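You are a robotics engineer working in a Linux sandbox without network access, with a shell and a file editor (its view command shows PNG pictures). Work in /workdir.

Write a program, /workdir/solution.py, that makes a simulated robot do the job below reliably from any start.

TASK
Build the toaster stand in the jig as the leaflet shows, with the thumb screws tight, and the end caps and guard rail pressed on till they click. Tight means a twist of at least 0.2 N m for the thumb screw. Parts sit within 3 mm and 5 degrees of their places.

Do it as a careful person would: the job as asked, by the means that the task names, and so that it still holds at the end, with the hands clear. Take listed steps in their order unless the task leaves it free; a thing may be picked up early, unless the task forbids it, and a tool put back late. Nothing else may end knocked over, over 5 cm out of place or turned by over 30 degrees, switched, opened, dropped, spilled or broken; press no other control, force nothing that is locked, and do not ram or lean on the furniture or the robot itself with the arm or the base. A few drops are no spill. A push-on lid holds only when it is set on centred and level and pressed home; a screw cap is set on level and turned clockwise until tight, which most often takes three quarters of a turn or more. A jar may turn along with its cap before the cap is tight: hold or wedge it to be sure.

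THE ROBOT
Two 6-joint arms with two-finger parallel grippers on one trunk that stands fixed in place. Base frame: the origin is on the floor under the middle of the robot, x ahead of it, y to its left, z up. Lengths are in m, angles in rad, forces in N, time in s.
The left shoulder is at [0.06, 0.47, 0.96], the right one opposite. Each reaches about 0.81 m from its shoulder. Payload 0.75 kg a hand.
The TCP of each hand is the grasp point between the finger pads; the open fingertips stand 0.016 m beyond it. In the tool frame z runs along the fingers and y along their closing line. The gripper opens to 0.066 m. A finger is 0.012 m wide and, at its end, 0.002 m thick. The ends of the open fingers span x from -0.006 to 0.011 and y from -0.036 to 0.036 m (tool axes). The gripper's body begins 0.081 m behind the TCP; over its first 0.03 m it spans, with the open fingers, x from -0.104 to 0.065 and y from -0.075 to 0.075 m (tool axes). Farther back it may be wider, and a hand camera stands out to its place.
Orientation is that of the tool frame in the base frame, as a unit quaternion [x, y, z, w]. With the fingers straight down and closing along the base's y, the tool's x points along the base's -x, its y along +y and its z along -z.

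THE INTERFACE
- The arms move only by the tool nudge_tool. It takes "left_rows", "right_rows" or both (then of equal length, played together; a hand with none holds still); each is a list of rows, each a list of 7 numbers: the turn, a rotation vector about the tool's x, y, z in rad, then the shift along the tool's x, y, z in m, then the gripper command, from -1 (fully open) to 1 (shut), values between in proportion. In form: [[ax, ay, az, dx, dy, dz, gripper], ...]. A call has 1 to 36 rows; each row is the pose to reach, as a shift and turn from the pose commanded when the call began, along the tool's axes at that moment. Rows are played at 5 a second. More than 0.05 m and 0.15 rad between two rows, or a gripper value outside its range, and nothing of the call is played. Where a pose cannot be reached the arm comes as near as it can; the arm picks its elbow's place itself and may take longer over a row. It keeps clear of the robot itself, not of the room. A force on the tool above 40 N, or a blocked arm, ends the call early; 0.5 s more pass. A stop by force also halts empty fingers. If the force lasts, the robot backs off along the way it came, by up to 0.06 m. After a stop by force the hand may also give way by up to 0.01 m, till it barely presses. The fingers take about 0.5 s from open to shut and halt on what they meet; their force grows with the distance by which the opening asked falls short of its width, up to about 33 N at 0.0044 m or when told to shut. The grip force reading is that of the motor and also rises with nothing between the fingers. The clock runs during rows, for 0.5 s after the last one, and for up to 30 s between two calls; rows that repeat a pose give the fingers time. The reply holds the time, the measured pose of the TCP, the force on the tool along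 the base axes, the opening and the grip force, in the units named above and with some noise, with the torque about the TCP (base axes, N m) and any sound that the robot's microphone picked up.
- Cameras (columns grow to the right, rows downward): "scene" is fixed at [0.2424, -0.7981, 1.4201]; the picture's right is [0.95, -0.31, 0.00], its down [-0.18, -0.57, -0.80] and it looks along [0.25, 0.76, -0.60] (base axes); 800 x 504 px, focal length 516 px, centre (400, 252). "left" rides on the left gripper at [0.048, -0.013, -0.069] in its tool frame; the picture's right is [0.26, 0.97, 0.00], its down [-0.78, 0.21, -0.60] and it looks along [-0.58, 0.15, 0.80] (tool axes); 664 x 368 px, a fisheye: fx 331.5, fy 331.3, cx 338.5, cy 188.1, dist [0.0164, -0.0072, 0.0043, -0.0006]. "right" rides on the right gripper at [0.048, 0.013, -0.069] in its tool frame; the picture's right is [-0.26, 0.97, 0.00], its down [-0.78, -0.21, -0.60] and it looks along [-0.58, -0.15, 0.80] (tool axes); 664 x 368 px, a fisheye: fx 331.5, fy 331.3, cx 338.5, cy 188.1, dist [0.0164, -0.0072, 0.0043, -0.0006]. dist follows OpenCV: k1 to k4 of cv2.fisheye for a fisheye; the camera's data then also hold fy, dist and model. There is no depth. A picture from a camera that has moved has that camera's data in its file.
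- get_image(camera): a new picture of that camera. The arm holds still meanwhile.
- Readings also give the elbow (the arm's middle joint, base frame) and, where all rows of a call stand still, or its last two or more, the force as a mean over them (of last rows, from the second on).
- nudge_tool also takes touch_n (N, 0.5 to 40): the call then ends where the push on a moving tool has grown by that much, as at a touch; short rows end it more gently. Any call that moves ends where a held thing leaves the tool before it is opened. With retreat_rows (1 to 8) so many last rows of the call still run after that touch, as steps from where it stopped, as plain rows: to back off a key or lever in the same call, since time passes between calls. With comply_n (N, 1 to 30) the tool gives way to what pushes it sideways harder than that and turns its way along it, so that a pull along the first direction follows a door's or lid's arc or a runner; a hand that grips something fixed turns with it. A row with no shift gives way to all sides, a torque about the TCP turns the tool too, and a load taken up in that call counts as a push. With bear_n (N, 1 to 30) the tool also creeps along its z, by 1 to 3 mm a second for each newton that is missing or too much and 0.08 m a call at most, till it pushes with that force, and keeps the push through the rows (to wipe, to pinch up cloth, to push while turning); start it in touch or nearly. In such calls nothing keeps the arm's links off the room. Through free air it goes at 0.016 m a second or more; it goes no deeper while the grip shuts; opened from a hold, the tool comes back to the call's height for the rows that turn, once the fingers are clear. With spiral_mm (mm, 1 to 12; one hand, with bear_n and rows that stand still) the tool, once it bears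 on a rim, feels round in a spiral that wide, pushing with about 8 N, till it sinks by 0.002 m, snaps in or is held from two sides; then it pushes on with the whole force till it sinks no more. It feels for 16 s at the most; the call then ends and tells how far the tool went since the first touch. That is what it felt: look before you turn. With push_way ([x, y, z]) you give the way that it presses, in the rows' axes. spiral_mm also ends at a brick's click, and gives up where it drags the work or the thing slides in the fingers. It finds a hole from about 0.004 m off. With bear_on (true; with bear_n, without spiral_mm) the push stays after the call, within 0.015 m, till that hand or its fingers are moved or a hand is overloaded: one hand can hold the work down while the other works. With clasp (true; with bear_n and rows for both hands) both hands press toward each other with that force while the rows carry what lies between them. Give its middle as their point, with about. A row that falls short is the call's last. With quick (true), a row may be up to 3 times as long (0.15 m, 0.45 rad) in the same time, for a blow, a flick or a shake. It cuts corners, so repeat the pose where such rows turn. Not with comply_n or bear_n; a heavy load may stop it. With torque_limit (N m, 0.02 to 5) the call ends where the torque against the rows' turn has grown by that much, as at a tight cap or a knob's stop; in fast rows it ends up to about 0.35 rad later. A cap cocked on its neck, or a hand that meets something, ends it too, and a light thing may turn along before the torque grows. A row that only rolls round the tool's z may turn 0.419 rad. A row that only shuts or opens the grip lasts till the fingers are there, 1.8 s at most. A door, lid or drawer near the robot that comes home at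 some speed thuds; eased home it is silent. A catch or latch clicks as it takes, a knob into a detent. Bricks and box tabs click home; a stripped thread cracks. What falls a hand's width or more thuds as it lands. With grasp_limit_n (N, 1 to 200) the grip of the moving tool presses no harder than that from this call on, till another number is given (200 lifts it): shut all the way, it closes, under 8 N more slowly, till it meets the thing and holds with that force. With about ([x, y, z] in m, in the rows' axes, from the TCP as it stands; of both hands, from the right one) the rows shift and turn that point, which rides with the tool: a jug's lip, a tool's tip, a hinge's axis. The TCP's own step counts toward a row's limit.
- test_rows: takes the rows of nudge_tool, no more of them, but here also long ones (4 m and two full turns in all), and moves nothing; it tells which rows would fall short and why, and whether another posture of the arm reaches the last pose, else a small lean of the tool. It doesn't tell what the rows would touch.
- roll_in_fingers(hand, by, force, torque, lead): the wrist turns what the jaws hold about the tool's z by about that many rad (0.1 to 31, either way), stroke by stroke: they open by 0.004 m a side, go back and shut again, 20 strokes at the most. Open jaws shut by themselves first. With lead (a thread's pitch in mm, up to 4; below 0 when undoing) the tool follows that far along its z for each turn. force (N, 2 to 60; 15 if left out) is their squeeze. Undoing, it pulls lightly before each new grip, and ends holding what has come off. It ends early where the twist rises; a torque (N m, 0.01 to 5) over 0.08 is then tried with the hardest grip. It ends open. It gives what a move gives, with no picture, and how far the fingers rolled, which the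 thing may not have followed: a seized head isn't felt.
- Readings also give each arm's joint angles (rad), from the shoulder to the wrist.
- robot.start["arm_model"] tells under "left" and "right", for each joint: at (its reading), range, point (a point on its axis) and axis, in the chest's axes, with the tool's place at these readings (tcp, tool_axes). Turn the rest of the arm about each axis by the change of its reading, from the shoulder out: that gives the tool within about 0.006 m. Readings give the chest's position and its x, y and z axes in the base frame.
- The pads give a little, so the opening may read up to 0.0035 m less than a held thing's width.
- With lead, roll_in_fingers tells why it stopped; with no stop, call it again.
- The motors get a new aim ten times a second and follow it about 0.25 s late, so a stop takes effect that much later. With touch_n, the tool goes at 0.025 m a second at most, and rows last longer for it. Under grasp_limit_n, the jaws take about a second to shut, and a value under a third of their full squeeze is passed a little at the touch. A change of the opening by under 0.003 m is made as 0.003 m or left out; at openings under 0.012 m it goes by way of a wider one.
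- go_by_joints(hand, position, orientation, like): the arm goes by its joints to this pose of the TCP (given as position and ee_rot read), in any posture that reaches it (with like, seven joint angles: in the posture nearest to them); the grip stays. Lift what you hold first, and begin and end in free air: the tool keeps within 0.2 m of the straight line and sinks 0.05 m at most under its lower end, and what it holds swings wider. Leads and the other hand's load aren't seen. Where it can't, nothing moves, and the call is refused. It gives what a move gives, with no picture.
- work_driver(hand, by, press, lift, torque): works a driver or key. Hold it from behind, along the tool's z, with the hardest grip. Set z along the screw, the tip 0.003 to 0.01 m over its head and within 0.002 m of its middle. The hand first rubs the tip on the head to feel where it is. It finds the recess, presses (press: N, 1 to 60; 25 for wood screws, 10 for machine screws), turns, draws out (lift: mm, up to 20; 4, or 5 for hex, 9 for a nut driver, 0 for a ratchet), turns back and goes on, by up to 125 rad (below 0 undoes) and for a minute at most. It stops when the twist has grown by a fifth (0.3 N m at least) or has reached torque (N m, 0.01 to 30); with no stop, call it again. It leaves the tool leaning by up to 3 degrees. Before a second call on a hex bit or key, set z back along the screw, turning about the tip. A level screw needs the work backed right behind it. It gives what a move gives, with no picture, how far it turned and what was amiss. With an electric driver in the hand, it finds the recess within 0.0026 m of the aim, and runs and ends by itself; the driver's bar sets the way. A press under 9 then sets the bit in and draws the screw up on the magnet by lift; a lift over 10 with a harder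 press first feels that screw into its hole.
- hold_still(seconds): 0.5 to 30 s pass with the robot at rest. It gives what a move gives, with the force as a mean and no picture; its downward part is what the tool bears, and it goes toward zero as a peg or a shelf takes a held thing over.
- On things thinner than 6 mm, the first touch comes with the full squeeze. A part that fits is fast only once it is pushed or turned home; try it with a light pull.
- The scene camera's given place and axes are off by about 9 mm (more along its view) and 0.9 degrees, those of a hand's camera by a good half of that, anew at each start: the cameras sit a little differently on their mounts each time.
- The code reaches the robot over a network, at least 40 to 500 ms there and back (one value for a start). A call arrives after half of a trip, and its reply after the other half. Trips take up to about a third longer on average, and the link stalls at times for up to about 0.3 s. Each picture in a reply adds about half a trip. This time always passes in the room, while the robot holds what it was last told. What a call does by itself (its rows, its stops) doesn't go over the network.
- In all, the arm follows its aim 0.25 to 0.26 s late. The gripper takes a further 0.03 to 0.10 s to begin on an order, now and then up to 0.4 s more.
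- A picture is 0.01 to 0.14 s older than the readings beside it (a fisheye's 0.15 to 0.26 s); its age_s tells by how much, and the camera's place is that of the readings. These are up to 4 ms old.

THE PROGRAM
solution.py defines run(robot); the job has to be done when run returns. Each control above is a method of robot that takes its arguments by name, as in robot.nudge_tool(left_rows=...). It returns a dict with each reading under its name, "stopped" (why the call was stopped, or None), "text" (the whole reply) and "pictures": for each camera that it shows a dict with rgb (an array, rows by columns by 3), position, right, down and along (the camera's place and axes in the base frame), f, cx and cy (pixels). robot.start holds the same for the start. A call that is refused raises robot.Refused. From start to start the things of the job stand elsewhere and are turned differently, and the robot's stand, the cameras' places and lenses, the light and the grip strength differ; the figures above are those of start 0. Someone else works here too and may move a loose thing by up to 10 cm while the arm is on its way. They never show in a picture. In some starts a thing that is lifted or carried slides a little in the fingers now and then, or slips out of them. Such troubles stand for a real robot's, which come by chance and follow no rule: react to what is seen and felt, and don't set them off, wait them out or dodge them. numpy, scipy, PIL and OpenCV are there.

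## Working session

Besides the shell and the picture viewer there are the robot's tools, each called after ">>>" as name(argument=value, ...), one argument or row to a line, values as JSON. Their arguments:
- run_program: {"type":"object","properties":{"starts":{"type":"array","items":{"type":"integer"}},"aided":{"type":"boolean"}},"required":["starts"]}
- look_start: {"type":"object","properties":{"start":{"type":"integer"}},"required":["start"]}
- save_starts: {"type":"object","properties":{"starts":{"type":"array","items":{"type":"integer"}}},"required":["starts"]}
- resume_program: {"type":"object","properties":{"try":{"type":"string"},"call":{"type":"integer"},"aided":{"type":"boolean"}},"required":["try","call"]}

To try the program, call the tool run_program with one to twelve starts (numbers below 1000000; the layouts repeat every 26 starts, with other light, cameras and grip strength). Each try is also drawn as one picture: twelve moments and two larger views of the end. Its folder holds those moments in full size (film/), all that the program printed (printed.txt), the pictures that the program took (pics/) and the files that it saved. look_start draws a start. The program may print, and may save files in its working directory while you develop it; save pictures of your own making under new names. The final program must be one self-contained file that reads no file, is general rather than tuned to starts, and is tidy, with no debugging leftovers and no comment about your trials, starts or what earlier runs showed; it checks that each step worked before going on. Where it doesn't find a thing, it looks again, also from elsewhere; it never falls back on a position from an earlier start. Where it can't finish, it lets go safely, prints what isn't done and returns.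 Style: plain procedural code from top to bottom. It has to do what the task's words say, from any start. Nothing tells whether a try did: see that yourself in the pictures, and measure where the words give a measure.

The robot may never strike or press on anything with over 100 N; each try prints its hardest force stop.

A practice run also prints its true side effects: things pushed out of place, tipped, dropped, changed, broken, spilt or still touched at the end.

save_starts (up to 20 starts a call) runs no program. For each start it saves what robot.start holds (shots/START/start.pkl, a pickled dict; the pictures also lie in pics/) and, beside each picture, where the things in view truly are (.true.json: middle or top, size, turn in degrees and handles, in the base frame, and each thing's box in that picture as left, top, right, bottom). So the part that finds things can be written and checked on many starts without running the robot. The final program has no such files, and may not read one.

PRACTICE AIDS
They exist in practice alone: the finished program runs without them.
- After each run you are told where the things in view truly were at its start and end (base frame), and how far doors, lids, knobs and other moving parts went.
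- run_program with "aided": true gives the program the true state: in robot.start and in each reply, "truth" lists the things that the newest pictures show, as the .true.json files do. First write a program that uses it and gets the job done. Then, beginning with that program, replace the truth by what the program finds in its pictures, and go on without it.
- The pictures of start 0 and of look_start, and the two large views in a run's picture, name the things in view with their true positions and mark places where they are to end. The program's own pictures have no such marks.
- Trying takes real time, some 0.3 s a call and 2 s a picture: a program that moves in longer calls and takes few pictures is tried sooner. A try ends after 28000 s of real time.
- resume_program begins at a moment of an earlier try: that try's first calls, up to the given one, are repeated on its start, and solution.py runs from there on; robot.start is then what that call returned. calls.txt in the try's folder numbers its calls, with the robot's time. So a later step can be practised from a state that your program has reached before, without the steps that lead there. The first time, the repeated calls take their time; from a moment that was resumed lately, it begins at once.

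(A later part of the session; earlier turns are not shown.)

```bash
cd /workdir && cat src/g_move.py src/h_look.py src/i_find.py
```

```text
# ---------------------------------------------------------------- moving
# A joint sags under weight and trails its aim by a band of friction; the aims allow for both.

SAG = np.array([0, 2.4, 2.5, 12, 4, 0]) * 1e-3
SOFTNESS = np.array([10, 5, 6, 30, 15, 30]) * 1e-3
BAND, BAND_PER_WEIGHT = np.array([2, 4.5, 6, 2.5, 3, 2.8]) * 1e-3, np.array([0, 1.2, 0, 0, 0, 0]) * 1e-3


def grip_for(opening):
    return float(np.clip(1 - opening / 0.033, -1, 1))


def torques_from(links, force, point):
    return (np.cross(point[..., None, :] - links.points, force[..., None, :]) * links.axes).sum(-1)


def sag_and_band(arm, q):
    links = chain(arm, q, arm.shoulder)
    own = weight_torques(links, 0.0)
    load = 0 * own
    if arm.held:
        middle = (links.tool @ arm.held.pose @ np.append(arm.held.form.centre, 1))[..., :3]
        load = torques_from(links, -9.81 * arm.held.mass * Z, middle)
    return SAG * own + SOFTNESS * load, BAND + BAND_PER_WEIGHT * np.abs(own + load)


def aims_for(arm, path):
    sags, bands = sag_and_band(arm, np.vstack([arm.q, path]))
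    lead, before, aims = np.clip(arm.aim + sags[0] - arm.q, -bands[0], bands[0]), arm.q, []
    for q, sag, band in zip(path, sags[1:], bands[1:]):
        lead, before = np.clip(lead + 25 * (q - before), -band, band), q
        aims.append(q - sag + lead)
    return np.array(aims)


def paced(arm, corners, speed=1.0, wary=False):
    """Joint angles row by row along straight pieces, starting and ending gently; if wary, slower near things."""
    fine = np.vstack([corners[0]] + [joint_line(a, b, 0.002) for a, b in zip(corners, corners[1:])])
    if wary:
        speed = speed * np.clip(np.repeat(arm_gap(arm, fine[1::8]), 8)[:len(fine) - 1] / FAR, 0.3, 1)
    tools = chain(arm, fine, arm.shoulder).tool
    shifts = np.linalg.norm(np.diff(tools[:, :3, 3], axis=0), axis=1)
    turns = np.linalg.norm(rotvec_of(tools[1:, :3, :3] @ np.swapaxes(tools[:-1, :3, :3], 1, 2)), axis=1)
    effort = np.maximum.reduce([shifts / 0.04, turns / 0.11, np.abs(np.diff(fine, axis=0)).max(1) / 0.18]) / speed
    effort = np.concatenate([[0], np.cumsum(effort + 1e-9)])
    pace = np.ones(int(effort[-1]) + 2)
    pace[[0, -1]] = 0.5
    at = np.cumsum(pace) / pace.sum() * effort[-1]
    return np.column_stack([np.interp(at, effort, joint) for joint in fine.T])


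def rows_to(arm, aims, grip):
    """Rows for the first aims that fit into one call, and the aims that are left; long steps are halved."""
    aims = np.vstack([arm.aim, aims])
    for _ in range(6):
        tools = chain(arm, aims, arm.shoulder).tool
        steps = inverse(tools[:-1]) @ tools[1:]
        long = (np.linalg.norm(steps[:, :3, 3], axis=1) > 0.048) | (np.linalg.norm(rotvec_of(steps[:, :3, :3]), axis=1) > 0.135)
        if not long.any():
            break
        at = np.nonzero(long)[0]
        aims = np.insert(aims, at + 1, (aims[at] + aims[at + 1]) / 2, 0)
    local = inverse(tools[0]) @ tools[1:37]
    rows = np.column_stack([rotvec_of(local[:, :3, :3]), local[:, :3, 3], np.full(len(local), grip)])
    rows = rows[np.cumsum(np.linalg.norm(rows[:, :3], axis=1) > 2.2) == 0]
    return rows, aims[1:len(rows) + 1], aims[len(rows) + 1:]


def play(arm, aims, free=True, **options):
    """Send the aims. After a move through free air, where the joints came to rest shows what the aim truly is."""
    for _ in range(20):
        rows, sent, aims = rows_to(arm, aims, arm.grip)
        expected = arm.q
        for aim, sag, band in zip(sent, *sag_and_band(arm, sent)):
            expected = np.clip(expected, aim + sag - band, aim + sag + band)
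        reply = world.robot.nudge_tool(**{arm.name + "_rows": rows.tolist()}, **options)
        take_reading(reply)
        arm.aim, arm.miss = sent[-1], arm.q - expected
        if reply["stopped"]:
            arm.aim = arm.q.copy()
            break
        if not len(aims):
            if free:
                arm.aim = arm.aim + 0.6 * arm.miss
            break
    return reply


def follow(arm, path, **options):
    aims = aims_for(arm, np.array(path))
    return play(arm, np.vstack([aims, aims[-1]]), **options)


def straight(A, B, pitch=0.004):
    """Poses on the straight way from one to another."""
    step = step_between(A, B)
    count = int(max(norm(step[3:]), 0.15 * norm(step[:3])) / pitch) + 1
    return np.array([moved(A, step * (k + 1) / count) for k in range(count)])


def glide(arm, *poses, speed=0.4, start=None, **options):
    """Move the tool in straight lines through the poses; False if the move was stopped."""
    corners = [arm.pose if start is None else start, *poses]
    path = [paced(arm, readings_for(arm, [A, *straight(A, B)]), speed) for A, B in zip(corners, poses)]
    return not follow(arm, np.vstack(path), **options)["stopped"]


def set_grip(arm, grip):
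    arm.grip = grip
    play(arm, np.array([arm.aim]), free=False)


def off_target(arm, target, points, way):
    """How far some points of the tool are from where the target wants them: across a way at most, and along it."""
    miss = carry(arm.pose, points) - carry(target, points)
    along = miss @ way
    return np.linalg.norm(miss - along[:, None] * way, axis=1).max(), along.mean()


def bring(arm, target, points, way, tolerance, tries=4):
    """Come to a pose along a way, again and again until some points of the tool are near enough to their places."""
    for attempt in range(tries):
        run_up = [shifted(target, -0.004 * way)] if attempt or abs(off_target(arm, target, points, way)[1]) < 0.003 else []
        if not glide(arm, *run_up, target):
            return False
        across, along = off_target(arm, target, points, way)
        trace("bring", across / MM, along / MM)  #D
        if across < tolerance * (1 + 0.2 * attempt) and abs(along) < 2 * MM:
            break
    return True


def travel(arm, q, tries=((0.025, 400),)):
    """Go to these joint angles clear of everything; each try names the room wanted and the patience in planning."""
    for wanted, patience in tries:
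        corners = route(arm, q, wanted, patience)
        if corners is not None:
            return not follow(arm, paced(arm, [arm.q, *corners], 1 - load_of(arm), wary=True))["stopped"]
    trace("no route")  #D
    return False


# ---------------------------------------------------------------- looking

def viewpoints(arm, target, near, far, lowest, count):
    """Poses of the hand from which its camera has the target above or between its fingers."""
    height = RANDOM.uniform(np.sin(lowest), 1, count)
    around = RANDOM.uniform(0, 2 * np.pi, count)
    ways = -np.column_stack([np.sqrt(1 - height ** 2) * np.cos(around), np.sqrt(1 - height ** 2) * np.sin(around), height])
    across = unit(np.cross(ways, RANDOM.normal(size=(count, 3))))
    axes = np.stack([across, np.cross(ways, across), ways], -1)
    off_centre = RANDOM.normal(size=(count, 3)) * (0.08, 0.12, 0) + (-0.2, 0, 0)
    cameras = np.tile(np.eye(4), (count, 1, 1))
    cameras[:, :3, :3] = axes @ Rotation.from_rotvec(off_centre).as_matrix()
    cameras[:, :3, 3] = target - ways * RANDOM.uniform(near, far, (count, 1))
    return cameras @ inverse(world.cameras[arm.name].pose), cameras[:, :3, 3], ways


def go_to_see(arm, points, near, far, seen_from=(), lowest=35 * DEG, wanted=0.035):
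    """Take the hand to where its camera sees these points well, from another side than before."""
    points = np.atleast_2d(points)
    target = points.mean(0)
    tools, eyes, ways = viewpoints(arm, target, near, far, lowest, 4000)
    q = readings_for(arm, tools)
    merit = -1.2 * joint_span(q, arm.q) - 0.5 * np.linalg.norm(eyes - target, axis=1) / far - 0.3 * ways[:, 2]
    for eye in seen_from:
        merit -= 1.2 * ramp(np.arccos(np.clip(ways @ unit(target - eye), -1, 1)), 50 * DEG, 0)
    usable = np.nonzero((leeway(q) > 0.12) & (q[:, 2] > 0.8))[0]
    usable = usable[np.argsort(-merit[usable])][:150]
    if len(usable):
        usable = usable[arm_gap(arm, q[usable]) >= wanted][:40]
    pieces = gather([(form, T) for form, T in obstacles([arm.held], walls=False)] + hulls_of(other_arm(arm)))
    for k in usable:
        merit[k] -= 3 * hidden(eyes[k], points, pieces, -1.5 * MM).mean()
    return any(travel(arm, q[k]) for k in sorted(usable, key=lambda k: -merit[k])[:4])


def blobs_of(view, tone, least_area):
    mask = (tone_maps(view, 0)[TONES.index(tone)] > 50).astype(np.uint8)
    _, _, stats, centres = cv2.connectedComponentsWithStats(cv2.morphologyEx(mask, cv2.MORPH_CLOSE, np.ones((5, 5))))
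    return [(centre, area) for centre, area in zip(centres[1:], stats[1:, 4]) if area >= least_area]


def jig_from(views):
    """The jig's rough pose from its orange sockets, or None if fewer than three show."""
    spots = []
    for view in views:
        for centre, area in blobs_of(view, "orange", 40):
            ray = rays_of(view, centre)[0]
            distance = (TABLE + 0.03 - view.pose[2, 3]) / min(ray[2], -1e-3)
            if 0.014 < np.sqrt(area) / view.focal[0] * distance < 0.06:
                spots.append(view.pose[:3, 3] + distance * ray)
    if len(spots) < 3:
        return None
    spots = np.array(spots) * (1, 1, 0)
    sockets = np.array([(x * POST_X, y * FRAME_Y, 0) for x in SIDES for y in SIDES]) * MM
    best, found = 0, None
    for yaw in np.arange(-90, 90, 3) * DEG:
        corners = sockets @ turn(yaw * Z).T
        for middle in (spots[:, None] - corners).reshape(-1, 3):
            near = np.exp(-(cdist(spots, middle + corners) / 0.04) ** 2)
            if np.sort(near.max(0))[1] > 0.3 and near.sum() + 2 * near.max(0).sum() > best:
                best = near.sum() + 2 * near.max(0).sum()
                middle = middle + np.average(spots[:, None] - corners - middle, (0, 1), near + 1e-9)
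                found = pose(middle + TABLE * Z, turn(yaw * Z))
    return found


def park(arm):
    rest = readings_for(arm, pose((0.27, -0.5 * arm.sign, 1.1), np.diag([-1.0, 1, -1])))
    return joint_span(arm.q, rest) < 0.03 or travel(arm, rest, tries=((0.025, 400), (0.013, 1200), (0.006, 2400)))


def views_of(arm, points, count, near, far, seen_from=(), **limits):
    """Pictures of some points from several sides; what is known already is fitted to each."""
    views = []
    for _ in range(count):
        if go_to_see(arm, points, near, far, [*seen_from, *(view.pose[:3, 3] for view in views)], **limits):
            views.append(look(arm.name))
    return views


# ---------------------------------------------------------------- finding things

CUES = {"frame": ("dark",), "shelf": ("dark",), "brace": ("dark",), "rail": ("steel",), "cap": ("teal",),
        "screw": ("brass", "steel"), "hook": ("white", "steel"), "frame tray": ("wood",), "shelf tray": ("wood",),
        "small tray": ("wood",)}
COUNTS = {"frame": 2, "shelf": 1, "brace": 3, "rail": 1, "frame tray": 1, "shelf tray": 1, "small tray": 1, "cap": 4,
          "screw": 4, "hook": 5}
RESTS = {"hook": [np.eye(3), turn(np.pi * X), turn(83 * DEG * X), turn(-83 * DEG * X)],
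         "screw": [np.eye(3), turn(np.pi * X), turn(69 * DEG * X)]}
RAISED = {"frame": 0.012, "shelf": 0.025, "brace": 0.03, "rail": 0.012, "cap": 0.04, "screw": 0.04, "hook": 0.04}
SMALL = ("cap", "screw", "hook")
TRAY_PLACES = {"cap": ("small tray", [(0, -32 - 42 * k, 8.5) for k in range(4)]),
               "screw": ("small tray", [(0, 153 - 46.3 * k, 22.8) for k in range(4)]),
               "hook": ("small tray", [(71.2, k * POCKET_PITCH, 58.6) for k in range(-2, 3)]),
               "brace": ("frame tray", [(0, 54 + 44 * k, 24) for k in range(3)]),
               "rail": ("shelf tray", [(0, 143, 8.5)])}


def depths_of(view):
    """For every fourth pixel, how far the camera sees before a known thing is in the way; 0 on the arms."""
    height, width = view.rgb.shape[:2]
    grid = np.stack(np.meshgrid(np.arange(1.5, width, 4), np.arange(1.5, height, 4)), -1)
    eye, known, depths = view.pose[:3, 3], gather(obstacles([arm.held for arm in world.arms.values()], False)), []
    for pixels in np.array_split(grid.reshape(-1, 2), 12):
        rays, far = rays_of(view, pixels), np.full(len(pixels), 2.0)
        clear = in_picture(view, pixels, 0) & (crossings(eye, rays, far, view.hulls, 1.5 * MM) == 2)
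        depths.append(clear * crossings(eye, rays, far, known, 0))
    return cv2.erode(np.concatenate(depths).reshape(grid.shape[:2]).astype(np.float32), np.ones((2, 2)))


def strange_edges(view):
    """How near each pixel is to an edge that no known thing accounts for."""
    edges, pieces = thin_edges(view).max(0).astype(np.float32) / 100, thing_hulls()
    for thing in world.things:
        line = outline(view, thing.form, place(thing), pieces, spacing=1)
        for pixel, normal in zip(line.pixels[::2], line.normal[::2]):
            along = 3 * np.array([-normal[1], normal[0]])
            cv2.line(edges, np.round(pixel - along).astype(int), np.round(pixel + along).astype(int), 0, 5)
    return blurred(cv2.dilate(edges, np.ones((3, 3))), 1.2)


def field_of(views, tones, low, high, pitch):
    """In a box of cells, how surely each holds something of a tone: all views that have it in sight should agree."""
    axes = [np.arange(a, b + pitch, pitch, dtype=np.float32) for a, b in zip(low, high)]
    layer = np.stack(np.meshgrid(axes[0], axes[1], np.float32(0), indexing="ij"), -1)[:, :, 0]
    count = np.zeros((len(axes[2]), *layer.shape[:2]), np.float32)
    doubt = np.zeros((len(tones), *count.shape), np.float32)
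    for view in views:
        refresh(view)
        depths = depths_of(view)
        images = [strange_edges(view) if tone == "steel" else tone_maps(view, 0)[TONES.index(tone)] * np.float32(0.01)
                  for tone in tones]
        eye, R = view.pose[:3, 3].astype(np.float32), view.pose[:3, :3].astype(np.float32)
        for k, z in enumerate(axes[2]):
            local = (layer - eye) @ R + z * R[2]
            pixels, distance = project(view, local), np.sqrt(np.einsum("ijk,ijk->ij", local, local))
            seen = distance < cv2.remap(depths, (pixels - 1.5) / 4, None, cv2.INTER_NEAREST) + MM
            weight = (seen & (local[..., 2] > 0.03)) * np.minimum(1, 120 * pitch / distance)
            count[k] += weight
            for total, image in zip(doubt, images):
                total[k] += weight * (1 - cv2.remap(image, pixels, None, cv2.INTER_LINEAR))
    take_reading(world.reading)
    values = np.exp(-2.5 * (doubt + 0.3) / (count + 0.3))
    values[:, :, [0, -1]] = values[:, :, :, [0, -1]] = values[:, -1] = 0
    return Record(low=np.array(low, np.float32), pitch=pitch, values=dict(zip(tones, values)))


def cells_of(field, points):
    depth, length, width = next(iter(field.values.values())).shape
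    x, y, z = (np.clip((points[..., k] - field.low[k]) / field.pitch + 0.5, 0, size - 1).astype(np.int32)
               for k, size in enumerate((length, width, depth)))
    return (z * length + x) * width + y


def probes_of(kind, tone):
    """Points just inside the pieces of a tone, and points just outside the shape."""
    form = FORMS[kind]
    own = (form.tone == TONES.index(tone)) & ((form.left[:, 2] + form.right[:, 2] > -0.5) | (kind in SMALL))
    points, outward = form.points[own], unit(form.left + form.right)[own]
    if tone == "wood":
        outward = unit(outward * (1, 1, 0))
    inner = points - outward * {"steel": 1, "dark": 6, "wood": 8}.get(tone, 4) * MM
    outer = points + outward * (7 if kind in SMALL else 12) * MM
    outer = outer[gap_to(np.pad(outer, ((0, 0), (0, 1))), form, np.eye(4)) > 5 * MM]
    return scattered(inner, 40 // len(CUES[kind])), scattered(outer, 40 // len(CUES[kind]))


def proposals(kind, field):
    """Poses at which a field suggests the thing at rest near the field's floor, the best first."""
    probes = {tone: probes_of(kind, tone) for tone in CUES[kind]}
    anchors = probes[CUES[kind][0]][0]
    heat = field.values[CUES[kind][0]]
    around = cv2.blur(heat.reshape(-1, heat.shape[2]), (int(0.05 / field.pitch),) * 2).reshape(heat.shape)
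    heat = (np.maximum(heat - 0.8 * around, 0) ** 2).astype(float).ravel() + 1e-12
    seeds = 60000
    z, x, y = np.unravel_index(RANDOM.choice(len(heat), seeds, p=heat / heat.sum()), around.shape)
    rests = np.array(RESTS.get(kind, [np.eye(3)]))
    R = spin(RANDOM.uniform(-np.pi, np.pi, seeds), 2) @ rests[RANDOM.integers(len(rests), size=seeds)]
    if kind in ("hook", "screw"):
        R[::2] = Rotation.random(seeds // 2, rng=RANDOM).as_matrix()
    p = field.low + field.pitch * np.column_stack([x, y, z])
    p -= np.einsum("nij,nj->ni", R, anchors[RANDOM.integers(len(anchors), size=seeds)])
    middle, corners = FORMS[kind].points.mean(0), scattered(FORMS[kind].corners, 24)
    size = np.linalg.norm(FORMS[kind].points - middle, axis=1).max()
    tilt = {"hook": 0.7, "screw": 0.7, "cap": 0.2, "brace": 0.25}.get(kind, 0.0)
    for scale in np.append(np.geomspace(3, 0.4, 12) * field.pitch, 0):
        lowest = (R[:, 2] @ corners.T).min(1) + p[:, 2]
        p[:, 2] += np.clip(lowest, TABLE, max(field.low[2] - 2 * MM, TABLE) + RAISED.get(kind, 0)) - lowest
        score = np.zeros(len(p))
        for part in np.array_split(np.arange(len(p)), len(p) // 5000 + 1):
            turns, shifts = np.swapaxes(R[part], 1, 2).astype(np.float32), p[part, None].astype(np.float32)
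            for tone, (inner, outer) in probes.items():
                values = field.values[tone].ravel()
                inner, outer = inner @ turns + shifts, outer @ turns + shifts
                score[part] += values[cells_of(field, inner)].mean(1) - values[cells_of(field, outer)].mean(1)
        centres, order = p + R @ middle, np.argsort(-score)[:20000]
        cells = np.column_stack([centres / 0.02, R[:, :, 0] * 1.2 * (kind != "screw"), R[:, :, 2] * 1.2])
        best = order[np.sort(np.unique(np.round(cells[order]), axis=0, return_index=True)[1])][:200]
        R, p, centres, score = R[best], p[best], centres[best], score[best]
        if scale:
            noise = RANDOM.normal(size=(16 * len(best), 6)) * scale * RANDOM.uniform(0.2, 1, (16 * len(best), 1))
            noise[:len(best)] = 0
            R = Rotation.from_rotvec(noise[:, :3] * (tilt, tilt, 1) / size).as_matrix() @ np.tile(R, (16, 1, 1))
            p = np.tile(centres, (16, 1)) + noise[:, 3:] * (1, 1, 0.6) - R @ middle
    return [(pose(*both), value / len(probes)) for both, value in zip(zip(p, R), score)]


def apart_from(A, B):
    """How far two poses of a small thing are apart, whatever its turn about its own axis."""
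    return norm(A[:3, 3] - B[:3, 3]) + 0.015 * norm(A[:3, 2] - B[:3, 2])


def joined(*records):
    return Record(**{name: np.concatenate([getattr(record, name) for record in records]) for name in vars(records[0])})


def middle_of(form, T):
    return carry(T, (form.low + form.high) / 2)


def best_views(kind, views, T, count):
    """The views that show most of a thing at this pose."""
    pieces = joined(gather([(FORMS[kind], T)]), thing_hulls())
    shown = [len(outline(view, FORMS[kind], T, pieces, view.hulls, 8).index) for view in views]
    return [views[k] for k in np.argsort(shown)[::-1][:count] if shown[k] > 3]


def try_pose(kind, views, T, slacks=(4.0, 1.0)):
    """Lay a thing on the edges of the pictures near a pose; gives the pose, how well it fits and its merit."""
    form, blockers = FORMS[kind], thing_hulls()
    size = np.ptp(form.corners, axis=0).max() / 2
    for slack in slacks:
        angle = slack * MM / size / DEG * (1.5 if kind in SMALL else 1)
        level = 1 if kind in SMALL or kind == "brace" else 0.1
        M = step_at(middle_of(form, T), T[:3, 3])
        spread = size_of((angle * level, angle * level, angle), (slack, slack, 0.1 if "tray" in kind else slack))
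        step, _, fit, count = lay_on(views, form, T, M @ spread @ M.T, joined(gather([(form, T)]), blockers))
        T = moved(T, step)
    usual = kind == "cap" and T[2, 2] > 0.95 or any(apart_from(T, seat) < 3 * MM for seat in seats_of(kind))
    return Record(pose=T, fit=fit, count=count, merit=(fit - 0.5 + 0.12 * usual) * count)


def overlap(kind, T):
    """The share of a thing's outline that would lie inside other things."""
    balls = placed_balls(T, FORMS[kind].balls)
    gaps = [gap_to(balls, thing.form, place(thing)) - (4 if thing.kind == kind else -2) * MM for thing in world.things]
    return float((np.min([*gaps, balls[:, 2] - TABLE + 3 * MM], 0) < 0).mean())


def seats_of(kind):
    """Where the trays have places for things of a kind."""
    tray, places = TRAY_PLACES.get(kind, (None, []))
    return [place(each) @ pose(np.multiply(at, MM)) for each in things_of(tray) for at in places]


def variants(kind, T):
    """Poses in which a thing looks much as in this one."""
    if kind in ("frame", "shelf"):
        return [T @ pose(R=turn(np.pi * Z))]
    if "tray" in kind:
        return [turned(T, np.pi * Z, middle_of(FORMS[kind], T))]
    if kind == "cap":
        quarters = [X, -X, Y, -Y, 2 * X]
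        return [turned(T, T[:3, :3] @ axis * np.pi / 2, middle_of(FORMS[kind], T)) for axis in quarters]
    return []


def rough_score(kind, views, T, blockers):
    """How well a pose, or one within some millimetres of it, lies on the pictures' edges."""
    pieces, score = joined(gather([(FORMS[kind], T)]), blockers), 0
    shifts = 2.5 * MM * np.array(list(itertools.product((0, -1, 1), repeat=3)))
    for view in views:
        line = outline(view, FORMS[kind], T, pieces, view.hulls, 5)
        score += map_score(view, line, line.pixels + np.tensordot(shifts, line.slope, (1, 2)), 2) - 0.15 * len(line.index)
    return np.max(score)


def best_pose(kind, views, poses, count, likely=()):
    """Of several poses of a thing at one place, the one that fits the pictures best; the likely ones are all tried."""
    views, blockers = best_views(kind, views, poses[0], 4), thing_hulls()
    poses = sorted(poses, key=lambda T: -rough_score(kind, views, T, blockers) + 200 * overlap(kind, T))
    tried = [try_pose(kind, views, T) for T in poses[:count]] + [try_pose(kind, views, T, (1.2,)) for T in likely]
    best = max(tried, key=lambda each: each.merit * (overlap(kind, each.pose) < 0.15))
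    return max([best] + [try_pose(kind, views, T, (2, 1)) for T in variants(kind, best.pose)], key=lambda each: each.merit)


def blank(field, form, T):
    """Take a thing out of a field."""
    hot = np.flatnonzero(np.maximum.reduce(list(field.values.values())) > 0.15)
    z, x, y = np.unravel_index(hot, next(iter(field.values.values())).shape)
    balls = np.column_stack([field.low + field.pitch * np.column_stack([x, y, z]), 0 * x])
    for part in np.array_split(np.arange(len(hot)), len(hot) // 20000 + 1):
        inside = hot[part][gap_to(balls[part], form, T) < max(2 * field.pitch, 4 * MM)]
        for values in field.values.values():
            values.ravel()[inside] = 0.1


def judged(kind, found, field):
    found.good = found.fit > 0.62 and found.count > (40 if kind in SMALL else 200) and overlap(kind, found.pose) < 0.15
    if found.good:
        blank(field, FORMS[kind], found.pose)
    return found


def next_find(kind, views, field, likely=()):
    """The thing that the field suggests most, laid on the pictures' edges; None if it suggests nothing."""
    suggested = [(T, score) for T, score in proposals(kind, field)[:80] if score > 0.08 and overlap(kind, T) < 0.3]
    if not suggested:
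        return None
    head = FORMS[kind].middles[0] if kind in SMALL else FORMS[kind].points.mean(0)
    poses, likely = ([T for T in some if norm(carry(T, head) - carry(suggested[0][0], head)) < 0.016]
                     for some in ([T for T, _ in suggested], [*seats_of(kind), *likely]))
    found = best_pose(kind, views, poses[:40 if kind in SMALL else 6], {"hook": 4, "screw": 3}.get(kind, 1), likely)
    if not judged(kind, found, field).good:
        blank(field, FORMS[kind], suggested[0][0])
    return found


def take_in(kind, views, field):
    """Add the missing things of a kind to what is known, as far as they are found; gives the doubtful finds."""
    doubtful, usual = [], [] if kind in SMALL else seats_of(kind)
    while len(things_of(kind)) < COUNTS[kind] and len(doubtful) < 5:
        found = judged(kind, best_pose(kind, views, [usual.pop()], 1), field) if usual else next_find(kind, views, field)
        if found is None:
            break
        if DEBUG: DEBUG(kind, found, found.good)  #D
        if not found.good:
            doubtful.append(found)
            continue
        level = 3 if kind in SMALL else 1 if kind == "brace" else 0.3
        thing = add_thing(kind, found.pose, size_of((level, level, 3 if kind in SMALL else 1), 2))
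        for view in best_views(kind, views, found.pose, 4):
            measure(view, thing, thing.form, place(thing), thing_hulls())
        take_reading(world.reading)
    return doubtful
DEBUG = None  #D
```

```bash
cd /workdir && cat src/j_grasp.py src/k_seats.py src/m_fasten.py src/z_job.py
```

```text
# ---------------------------------------------------------------- choosing grips

MARGINS = (0.009, 0.005)
BACK_OFF = 0.04
PICK_LIFTS = {"frame": 0.04, "brace": 0.035, "shelf": 0.04, "screw": 0.035, "cap": 0.03, "rail": 0.04, "hook": 0.035}
GRIPS = {}


def pinches(centre, closing, approach, width, tilts, depths, cost=0.0):
    """Grips across a place of a thing (mm), leaning by each tilt about the closing line, either way round."""
    found = []
    for tilt, side, depth in itertools.product(tilts, SIDES, depths):
        R = axes_from(turn(closing * tilt * DEG) @ approach, side * closing)
        found.append((pose((centre - R @ (3, 0, depth)) * MM, R), width * MM, cost + 0.012 * max(depth - 6, 0) ** 2))
    return found


def pinches_of(kind):
    fan, half, ring = range(-90, 91, 10), range(-60, 61, 15), range(-180, 180, 10)
    if kind == "frame":
        top = [pinches((x, 0, 162.5), Y, -Z, 15, fan, [3]) for x in range(-60, 61, 15)]
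        return top + [pinches((x, 0, 162.5), Z, y * Y, 15, half, [3], 0.5) for x in (-65, -22, 22, 65) for y in SIDES]
    if kind == "brace":
        return [pinches((x, 0, 0), turn(X * roll * DEG) @ Y, turn(X * roll * DEG) @ -Z,
                        15 * (np.cos(roll * DEG) + abs(np.sin(roll * DEG))), half, [6, 10], 1.0 * (roll != 0))
                for x in range(-60, 61, 20) for roll in (-55, -45, -35, 0, 35, 45, 55)]
    if kind == "shelf":
        pocket = [pinches((-97.3, 0, z), X, -Z, 14.6, half, [9], 0.15 * (z - 13)) for z in (13, 14, 15)]
        return pocket + [pinches((-91, y, 9), Z, X, 18, half, [-8]) for y in (-25, 25)]
    if kind == "rail":
        return [pinches((x, 0, 61), turn(X * roll * DEG) @ Y, turn(X * roll * DEG) @ -Z, 6, half, [6])
                for x in range(-60, 61, 30) for roll in range(-90, 91, 15)]
    if kind == "screw":
        return [pinches((0, 0, 21), turn(Z * a * DEG) @ X, -Z, 25.2, range(-180, 180, 10), [6, 10]) for a in range(0, 180, 15)]
    if kind == "cap":
        sides = [pinches((0, 0, 10), axis, -Z, 21.8, ring, [8, 11]) for axis in (X, Y)]
        return sides + [pinches((0, 0, 9), Z, X, 18, range(0, 360, 15), [9], 1.0)]
    head = [pinches((-5, 0, 7), axis, -Z, width, ring, [9, 11, 13]) for axis, width in ((X, 19.2), (Y, 13.8))]
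    shank = [pinches((-11, 0, -25), turn(Z * a * DEG) @ X, -Z, 3, range(0, 360, 20), [13], 1.5) for a in range(0, 180, 30)]
    return head + shank + [pinches((-17, 0, -38), Y, Z, 3, range(0, 360, 15), [9], 1.0)]


def grips_of(kind):
    """The poses of the tool on a thing, in the thing's axes, with their widths and how little each is liked."""
    if kind not in GRIPS:
        tools, widths, costs = map(np.array, zip(*itertools.chain(*pinches_of(kind))))
        clear = np.ones(len(tools), bool)
        for arm, back in itertools.product(world.arms.values(), (0, 0.012, 0.025)):
            balls = hand_at(arm, backed(tools, back), widths + 2 * MARGINS[-1])
            clear &= gap_to(balls.reshape(-1, 4), FORMS[kind], np.eye(4)).reshape(len(tools), -1).min(1) > 1.5 * MM
        GRIPS[kind] = Record(tools=tools[clear], widths=widths[clear], costs=costs[clear])
    return GRIPS[kind]


def backed(T, distance):
    return T @ pose((0, 0, -distance))


def raised(T, height):
    return pose(height * Z) @ T


def hand_at(arm, tools, openings):
    """The balls of a hand for many poses, each with its own opening."""
    balls = placed_balls(tools, hand_balls(arm, 0))
    sides = np.repeat([0.5, -0.5, 0], [len(FINGER_BALLS), len(FINGER_BALLS), len(body_balls(1))])
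    balls[..., :3] += sides[:, None] * (tools[:, :3, 1] * openings[:, None])[:, None]
    return balls


def reach_cost(arm, mass, *stages):
    """How hard it is for an arm to take a load through poses that lie near each other; infinite if it can't."""
    q = joints_for(arm, np.array(stages), true_shoulder(arm)) - arm.errors[OFFSETS]
    room = leeway(q).min(0)
    cost = 0.6 * ramp(room, 0.3, 0) ** 2 + 1.2 * ramp(q[0, ..., 2], 1.2, 0.42) ** 2 + 0.5 * ramp(q[0, ..., 4], 0.6, 0.15)
    usable = (room > 0.04) & (np.ptp(q, axis=0).max(-1) < 1) & (q[0, ..., 2] > least_bend(mass))
    return np.where(usable, cost + ramp(q[0, ..., 2] - least_bend(mass), 0.4, 0) ** 2, np.inf)


def way_cost(thing, a, b):
    return (0.5 + 8 * thing.mass) * joint_span(a, b)


def room_cost(arm, tools, widths, lift, placed):
    """How tight it is for the hand to get to these poses and lift from them, and the margin to open the fingers by."""
    def gap(chosen, poses, openings):
        return np.concatenate([room_gap(hand_at(arm, poses[part], openings[part]), placed)
                               for part in np.array_split(chosen, len(chosen) // 300 + 1)])

    costs, gaps = np.full((len(MARGINS), len(tools)), np.inf), np.full((len(MARGINS), len(tools)), -1.0)
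    free = np.arange(len(tools))
    for k in reversed(range(len(MARGINS))):
        gaps[k, free] = gap(free, tools, widths + 2 * MARGINS[k])
        free = free[gaps[k, free] > 0]
    free = np.nonzero(gaps[-1] > 0)[0]
    if len(free):
        links = chain(arm, joints_for(arm, tools[free], true_shoulder(arm)), true_shoulder(arm))
        others = [room_gap(link_balls(links), placed) - 8 * MM]
        others += [gap(free, backed(tools, back), widths + 2 * MARGINS[-1]) for back in (0.012, 0.025, BACK_OFF)]
        others += [gap(free, raised(tools, share * lift), widths) for share in (0.5, 1)]
        gaps[:, free] = np.minimum(gaps[:, free], np.min(others, 0))
        costs = np.where(gaps > 0.3 * MM, 2.5 * ramp(gaps, 7 * MM, 0) ** 2 + 0.3 * ramp(gaps, 0.025, 0), np.inf)
    costs[-1] += 0.3
    return costs.min(0), np.array(MARGINS)[costs.argmin(0)]


def costs_at(arm, thing, grips, poses, lift, chosen=None, load=None):
    """For each pose of a thing and each grip, how hard it is to take it or leave it there, and the fingers' margin."""
    poses = np.array(poses)[:, None]
    tools = poses @ grips.tools
    costs = reach_cost(arm, thing.mass if load is None else load, tools, raised(tools, lift), backed(tools, BACK_OFF))
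    costs += weight_cost(thing, poses, grips.tools)
    if chosen is not None:
        costs[:, ~chosen] = np.inf
    margins, (i, k) = np.zeros(costs.shape), np.nonzero(costs < 9)
    if len(i):
        keys = np.round(np.column_stack([tools[i, k, :3].reshape(-1, 12), grips.widths[k]]) * 2000 + 0.123)
        _, first, same = np.unique(keys, axis=0, return_index=True, return_inverse=True)
        room, margin = room_cost(arm, tools[i, k][first], grips.widths[k][first], lift, obstacles([thing]))
        margins[i, k] = margin[same]
        costs[i, k] += room[same]
    return np.where(margins > 0, costs, np.inf), margins


def some_of(costs, count):
    """A mixed choice of the cheaper grips, as a mask."""
    chosen = np.zeros(len(costs), bool)
    chosen[np.argsort(costs - RANDOM.gumbel(size=len(costs)))[:count]] = True
    return chosen & np.isfinite(costs)


def hands_apart(giver, taker, grips, a, b):
    """For pairs of grips on one thing, how near the two hands come to each other."""
    sets = []
    for arm, chosen in ((giver, a), (taker, b)):
        openings = grips.widths[chosen] + 2 * MARGINS[-1]
        balls = hand_at(arm, grips.tools[chosen], openings - MARGINS[-1])[:, ::2]
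        sets.append((balls, hand_at(arm, backed(grips.tools[chosen], 0.015), openings)[:, 1::2]))
    ours, theirs = (np.concatenate(pair, 1).astype(np.float32) for pair in sets)
    flat = theirs.reshape(-1, 4)
    return np.array([((cdist(flat[:, :3], balls[:, :3]) - balls[:, 3]).min(1) - flat[:, 3]).reshape(len(b), -1).min(1)
                     for balls in ours])


def hand_over_plan(thing, grips, giver, start, end):
    """The cheapest way to pass a thing to the other hand: its cost, both grips' numbers and the pose in the air."""
    taker = other_arm(giver)
    a, b = (np.nonzero(some_of(each.costs, 45))[0] for each in (start, end))
    if not len(a) or not len(b):
        return np.inf, None, None, None
    gaps = hands_apart(giver, taker, grips, a, b)
    pairs = start.costs[a, None] + end.costs[b] + np.where(gaps > 3 * MM, 2 * ramp(gaps, 0.025, 0) ** 2, np.inf)
    count = min(4000, 1200000 // pairs.size, 30000 // len(a))
    poses = np.tile(np.eye(4), (count, 1, 1, 1))
    lean = RANDOM.normal(size=(count, 3)) * (1, 1, 0) * (0.8 if thing.mass < 0.08 else 0.1 * (thing.mass < 0.4))
    poses[:, 0, :3, :3] = Rotation.from_rotvec(lean).as_matrix() @ spin(RANDOM.uniform(-np.pi, np.pi, count), 2)
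    poses[:, 0, :3, 3] = RANDOM.uniform((0.3, -0.15, 0.9), (0.52, 0.15, 1.15), (count, 3))
    poses[:, 0, :3, 3] -= poses[:, 0, :3, :3] @ grips.tools[a, :3, 3].mean(0)
    poses = poses[room_gap(placed_balls(poses[:, 0], thing.form.balls), obstacles([thing])) > 0.03]
    ours, theirs = (reach_cost(arm, thing.mass, poses @ tools, backed(poses @ tools, BACK_OFF))
                    + weight_cost(thing, poses, tools) + way_cost(thing, readings_for(arm, poses @ tools), q)
                    for arm, tools, q in ((giver, grips.tools[a], start.q[a]), (taker, grips.tools[b], end.q[b])))
    total = pairs + ours[:, :, None] + theirs[:, None] + 2 * poses[:, :, 2, 3, None] - 2
    for h, i, k in zip(*np.unravel_index(np.argsort(total, None)[:300:3], total.shape)):
        if np.isfinite(total[h, i, k]):
            balls = [arm_balls(arm, true_links(arm, readings_for(arm, poses[h, 0] @ grips.tools[n])), 0.03)
                     for arm, n in ((giver, a[i]), (taker, b[k]))]
            forearms = min(ball_gap(balls[0][-6:], balls[1]), ball_gap(balls[1][-6:], balls[0]))
            if min(forearms, room_gap(np.vstack(balls), obstacles([thing]))) > 0.025:
                return total[h, i, k], a[i], b[k], poses[h, 0]
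    return np.inf, None, None, None


def stations_for(thing):
    """Poses in which a small thing can be left on the shelf, to be taken anew."""
    shelves = [shelf for shelf in things_of("shelf") if shelf.done]
    rests = {"cap": [np.eye(3), turn(np.pi / 2 * X), turn(-np.pi / 2 * X), turn(np.pi / 2 * Y), turn(-np.pi / 2 * Y)],
             "hook": RESTS["hook"][2:], "screw": [turn(69 * DEG * axis) for axis in (X, Y, -X, -Y)]}.get(thing.kind, [])
    poses = []
    for shelf, rest, y, yaw in itertools.product(shelves, rests, (-0.06, 0.06), range(0, 360, 30)):
        T = pose(R=turn(yaw * DEG * Z) @ rest)
        T[:2, 3] = (-0.03, y) - middle_of(thing.form, T)[:2]
        T[2, 3] = 0.004 - carry(T, thing.form.corners)[:, 2].min()
        poses.append(place(shelf) @ T)
    return [T for T in poses if room_gap(placed_balls(T, thing.form.balls), obstacles([thing, *shelves])) > 0.015]


def plan_move(thing, goals, shunned=()):
    """The next leg of the easiest way of a thing to one of its goals, or None: two grips and what lies between."""
    grips, arms, holder = grips_of(thing.kind), list(world.arms.values()), in_hand(thing)
    if holder:
        grips = joined(Record(tools=inverse(thing.pose)[None], widths=[holder.width], costs=[holder.grip_cost]), grips)
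    starts, ends, plans = {}, {}, []
    for arm in arms:
        if holder:
            costs = np.where((np.arange(len(grips.costs)) == 0) & (arm is holder), 0, np.inf)[None]
            margins = np.full(costs.shape, MARGINS[-1])
        else:
            costs, margins = costs_at(arm, thing, grips, [place(thing)], PICK_LIFTS[thing.kind], load=min(thing.mass, 0.25))
        for grip in shunned:
            costs += 2 * ramp(np.abs(grips.tools - grip.tool)[:, :3, :3].max((1, 2)), 0.6, 0) * (grip.arm is arm and not holder)
        starts[arm.name] = Record(costs=costs[0] + grips.costs, margins=margins[0], q=readings_for(arm, place(thing) @ grips.tools))
        costs, margins = costs_at(arm, thing, grips, goals, DEPTHS[thing.kind] + 0.012)
        ends[arm.name] = Record(costs=costs.min(0) + 2 * grips.costs, goals=costs.argmin(0), margins=margins,
                                q=readings_for(arm, np.array(goals)[costs.argmin(0)] @ grips.tools))

    def grip(arm, k, margin):
        return Record(arm=arm, tool=grips.tools[k], width=grips.widths[k], cost=grips.costs[k], margin=margin)

    def add_plan(way, cost, arm, k, last_arm, last, between=None, margin=None):
        goal = ends[last_arm.name].goals[last]
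        plans.append(Record(way=way, cost=cost, first=grip(arm, k, starts[arm.name].margins[k]), between=between, goal=goal,
                            last=grip(last_arm, last, margin or ends[last_arm.name].margins[goal, last])))

    def good_enough():
        return min(plan.cost for plan in plans) < 3 + 2 * bool(holder)

    for arm in arms:
        start, end = starts[arm.name], ends[arm.name]
        total = start.costs + end.costs - grips.costs + way_cost(thing, start.q, end.q)
        add_plan("direct", total.min(), arm, total.argmin(), arm, total.argmin())
    for arm in [] if good_enough() else arms:
        cost, a, b, T = hand_over_plan(thing, grips, arm, starts[arm.name], ends[other_arm(arm).name])
        if T is not None:
            add_plan("hand over", cost + (3 if thing.kind in SMALL else 1.5), arm, a, other_arm(arm), b, T)
    stations = [] if good_enough() else stations_for(thing)
    if stations:
        onward = np.min([(costs_at(arm, thing, grips, stations, 0.03, some_of(ends[arm.name].costs, 25))[0]
                          + ends[arm.name].costs).min(1) for arm in arms], 0)
        stations = [stations[k] for k in np.argsort(onward)[:30]]
        for arm in arms:
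            costs, margins = costs_at(arm, thing, grips, stations, 0.03, some_of(starts[arm.name].costs, 40))
            total = 0.5 * costs + starts[arm.name].costs + np.sort(onward)[:30, None]
            s, k = np.unravel_index(total.argmin(), total.shape)
            add_plan("put down", total[s, k] + 1, arm, k, arm, k, stations[s], margins[s, k])
    best = min(plans, key=lambda plan: plan.cost)
    return best if np.isfinite(best.cost) else None


# ---------------------------------------------------------------- where the parts belong

# For each kind: how deep it sinks from first touch to its seat, and the points of it that have to find their holes.
DEPTHS = {"frame": 0.036, "brace": 0.018, "shelf": 0.012, "screw": 0.012, "cap": 0.015, "rail": 0.013, "hook": 0.0165}
TIPS = {"frame": [(x * POST_X, 0, 0) for x in SIDES], "brace": [(x * 120, 0, -7.5) for x in SIDES],
        "shelf": [(0, y * FRAME_Y, 0) for y in SIDES], "screw": [(0, 0, -12)], "cap": oblong(0, 0, 8, 8, 0),
        "rail": [(x * BUSH_Y, 0, 0) for x in SIDES], "hook": oblong(0, 0, 2.7, 5.1, -16.5)}
TURNS = {"brace": 2, "rail": 2, "cap": 4, "screw": 24}


def seat(kind, name, base, at, yaw=0):
    """A place for a part on a base thing, in mm and degrees."""
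    return Record(kind=kind, name=name, base=base, pose=pose(np.multiply(at, MM), turn(yaw * DEG * Z)), thing=None, pins=None)


def mounted(kind):
    return [each.thing for each in world.seats if each.kind == kind and each.thing]


def seats_for(kind):
    """The places of one step of the leaflet, the farthest from the robot first."""
    jig, names = things_of("jig")[0], {-1: "right", 1: "left"}
    if kind == "frame":
        return [seat(kind, f"{names[y]} side frame", jig, (0, y * FRAME_Y, 12), 90 + 90 * y) for y in (1, -1)]
    frames = sorted(mounted("frame"), key=lambda frame: place(frame)[1, 3])
    if kind == "brace":
        seats = [seat(kind, f"{name} cross brace", jig, (x, 0, 68.5), 90) for name, x in zip(("back", "middle", "front"), BRACE_X)]
        for each, x in zip(seats, BRACE_X):
            each.pins = [(frames[0], (x, 20, 56.5)), (frames[1], (-x, 20, 56.5))]
        return seats
    if kind == "shelf":
        seats = [seat(kind, "shelf", jig, (0, 0, 182))]
        seats[0].pins = [(frame, (0, 0, 170)) for frame in frames]
        return seats
    corners = [(x, y, f"{row} {names[y]}") for x, row in ((1, "back"), (-1, "front")) for y in SIDES]
    if kind == "cap":
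        return [seat(kind, name + " end cap", frames[y > 0], (-y * x * POST_X, 0, 190)) for x, y, name in corners]
    shelf = mounted("shelf")[0]
    if kind == "screw":
        return [seat(kind, name + " thumb screw", shelf, (x * SCREW_X, y * FRAME_Y, 4)) for x, y, name in corners]
    if kind == "rail":
        return [seat(kind, "guard rail", shelf, (BUSH_X, 0, 4), 90)]
    return [seat(kind, f"hook {k + 3}", shelf, (POCKET_X, k * POCKET_PITCH, 18)) for k in range(-2, 3)]


def goal_of(seat, turns=0):
    """The pose of a part in its seat; a part that spans the frames goes by where their pins truly are."""
    T = place(seat.base) @ seat.pose
    if seat.pins:
        a, b = (carry(place(frame), np.multiply(point, MM)) for frame, point in seat.pins)
        T = turned(pose((a + b) / 2, T[:3, :3]), np.cross(place(seat.base)[:3, 1], unit(b - a)))
    return T @ pose(R=turn(2 * np.pi * turns / TURNS.get(seat.kind, 1) * Z))


def plan_for(thing, seats, shunned=()):
    options = [(seat, turns) for seat in seats for turns in range(TURNS.get(thing.kind, 1))]
    plan = plan_move(thing, [goal_of(*option) for option in options], shunned)
    if plan and plan.way != "put down":
        plan.seat, plan.turns = options[plan.goal]
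    return plan


# ---------------------------------------------------------------- screws

KNOB, KNOB_MARGIN, STROKE_STEP = 0.0252, 0.006, 10 * DEG


def screw_frame(seat):
    """The seat of a screw, with the base's axes as far as the shelf is level."""
    T = goal_of(seat)
    return pose(T[:3, 3], axes_from(T[:3, 2], Y))


def stroke_poses(seat, grip, angles, height):
    return np.array([screw_frame(seat) @ pose(height * Z, turn(angle * Z)) @ grip for angle in angles])


def stroke_plan(arm, seat, screw):
    """The grip on a knob and the angles, clockwise, of the longest easy stroke about the screw; with its merit."""
    angles, best = -np.arange(72) * STROKE_STEP, (0, None, None)
    for grip, width, _ in pinches((0, 0, 21), X, -Z, KNOB / MM, range(0, 90, 10), [7]):
        tools = stroke_poses(seat, grip, angles, 0)
        gaps = room_gap(hand_at(arm, tools, np.full(len(tools), width + 2 * KNOB_MARGIN)), obstacles([screw]))
        costs = reach_cost(arm, 0, tools, raised(tools, 0.012), backed(tools, 0.02)) + 2 * ramp(gaps, 7 * MM, 0) + 9 * (gaps < 2 * MM)
        swings = np.abs(np.diff(readings_for(arm, tools), axis=0)).max(1)
        for first in range(36):
            for last in range(first + 1, first + 28):
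                if max(costs[first], costs[last]) > 2.5 or swings[last - 1] > 0.5:
                    break
                merit = (last - first) / (1 + 0.5 * costs[first:last + 1].max()) / (8 + 2.5 * np.maximum(swings[first:last], 0.2).sum())
                if merit > best[0]:
                    best = (merit, grip, angles[first:last + 1])
    return best


# ---------------------------------------------------------------- the job

LARGE_SEARCHES = ((("shelf", "frame"), 0.22), (("frame tray", "shelf tray", "small tray"), 0.07), (("brace", "rail"), 0.08))


def first_look():
    """Find the jig in the pictures of the start."""
    views = [picture_of(camera, world.robot.start) for camera in ("scene", *HANDS)]
    for view in views[1:]:
        measure_fingers(view)
    jig = add_thing("jig", jig_from(views), size_of((0.02, 0.02, 4), (20, 20, 0.1)))
    for view in views * 2:
        measure_things(view, [jig])
    return jig


def search_in(kinds, views, low, high, pitch):
    tones = sorted({tone for kind in kinds for tone in CUES[kind]})
    field = field_of(views, tones, low, high, pitch)
    return {kind: take_in(kind, views, field) for kind in kinds}


def survey():
    """Look the table over, first from high above, and find the parts and their trays."""
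    jig = first_look()
    J, views = jig.pose.copy(), []
    leaflet = (shape([box(300, 0, 140, 260, 0, 330, "plain")]), J)
    world.walls = [leaflet, (shape([box(0, 0, 400, 900, 0, 230, "plain")]), J)]
    park(world.arms["left"])
    for arm in reversed(world.arms.values()):
        views += views_of(arm, carry(J, (-0.03, 0, 0.02)), 2, 0.3, 0.42, lowest=50 * DEG)
        views += views_of(arm, carry(J, (-0.09, -0.36 * arm.sign, 0.06)), 3, 0.3, 0.42, lowest=50 * DEG)
        park(arm)
    views.append(look("scene"))
    for view in views:
        measure_things(view, [jig])
    for kinds, top in LARGE_SEARCHES:
        search_in(kinds, views, (0.22, J[1, 3] - 0.62, TABLE + 0.002), J[:3, 3] + (0.17, 0.62, top), 0.005)
    world.walls = [leaflet, (shape([box(-200, 0, 100, 220, 0, 65, "plain")]), J)]
    close = []
    for arm in reversed(world.arms.values()):
        close += views_of(arm, carry(J, (-0.2, -0.09 * arm.sign, 0.02)), 3, 0.19, 0.26, lowest=55 * DEG)
        park(arm)
    for kinds in (("cap", "screw"), ("hook",)):
        search_in(kinds, close + views[:-1], J[:3, 3] + (-0.31, -0.25, 0.002), J[:3, 3] + (-0.06, 0.25, 0.09), 0.0025)
    world.walls = [leaflet]


def fit_one(kind, seats):
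    """Get one more part of a kind into one of these seats."""
    thing, shunned = None, []
    for _ in range(6):
        mark_point(kind)  #D
        held = [arm.held for arm in world.arms.values() if arm.held]
        plans = [(plan_for(each, seats, shunned), each) for each in held or things_of(kind) if not each.done]
        plans = [(plan, each) for plan, each in plans if plan]
        if not plans:
            trace("no plan")  #D
            return False
        plan, thing = min(plans, key=lambda pair: pair[0].cost)
        trace("PLAN", thing.name, plan_text(thing, plan))  #D
        if not in_hand(thing):
            trouble = pick_up(thing, plan.first)
        elif plan.way == "hand over":
            trouble = pass_over(thing, plan)
        elif plan.way == "put down":
            trouble = put_down(plan.first.arm, plan.between, plan.last.margin)
        else:
            trouble = mount(plan)
        if trouble:
            trace("TROUBLE", trouble)  #D
            return False
        if thing.done:
            return True
    return False


def build(last=None):
    for kind in DEPTHS:
        if not any(seat.kind == kind for seat in world.seats):
            world.seats += seats_for(kind)
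        for _ in range(COUNTS[kind]):
            free = [seat for seat in world.seats if seat.kind == kind and not seat.thing]
            if free and not fit_one(kind, free if kind == "hook" else free[:1]):
                return
        if kind == last: return  #D
```

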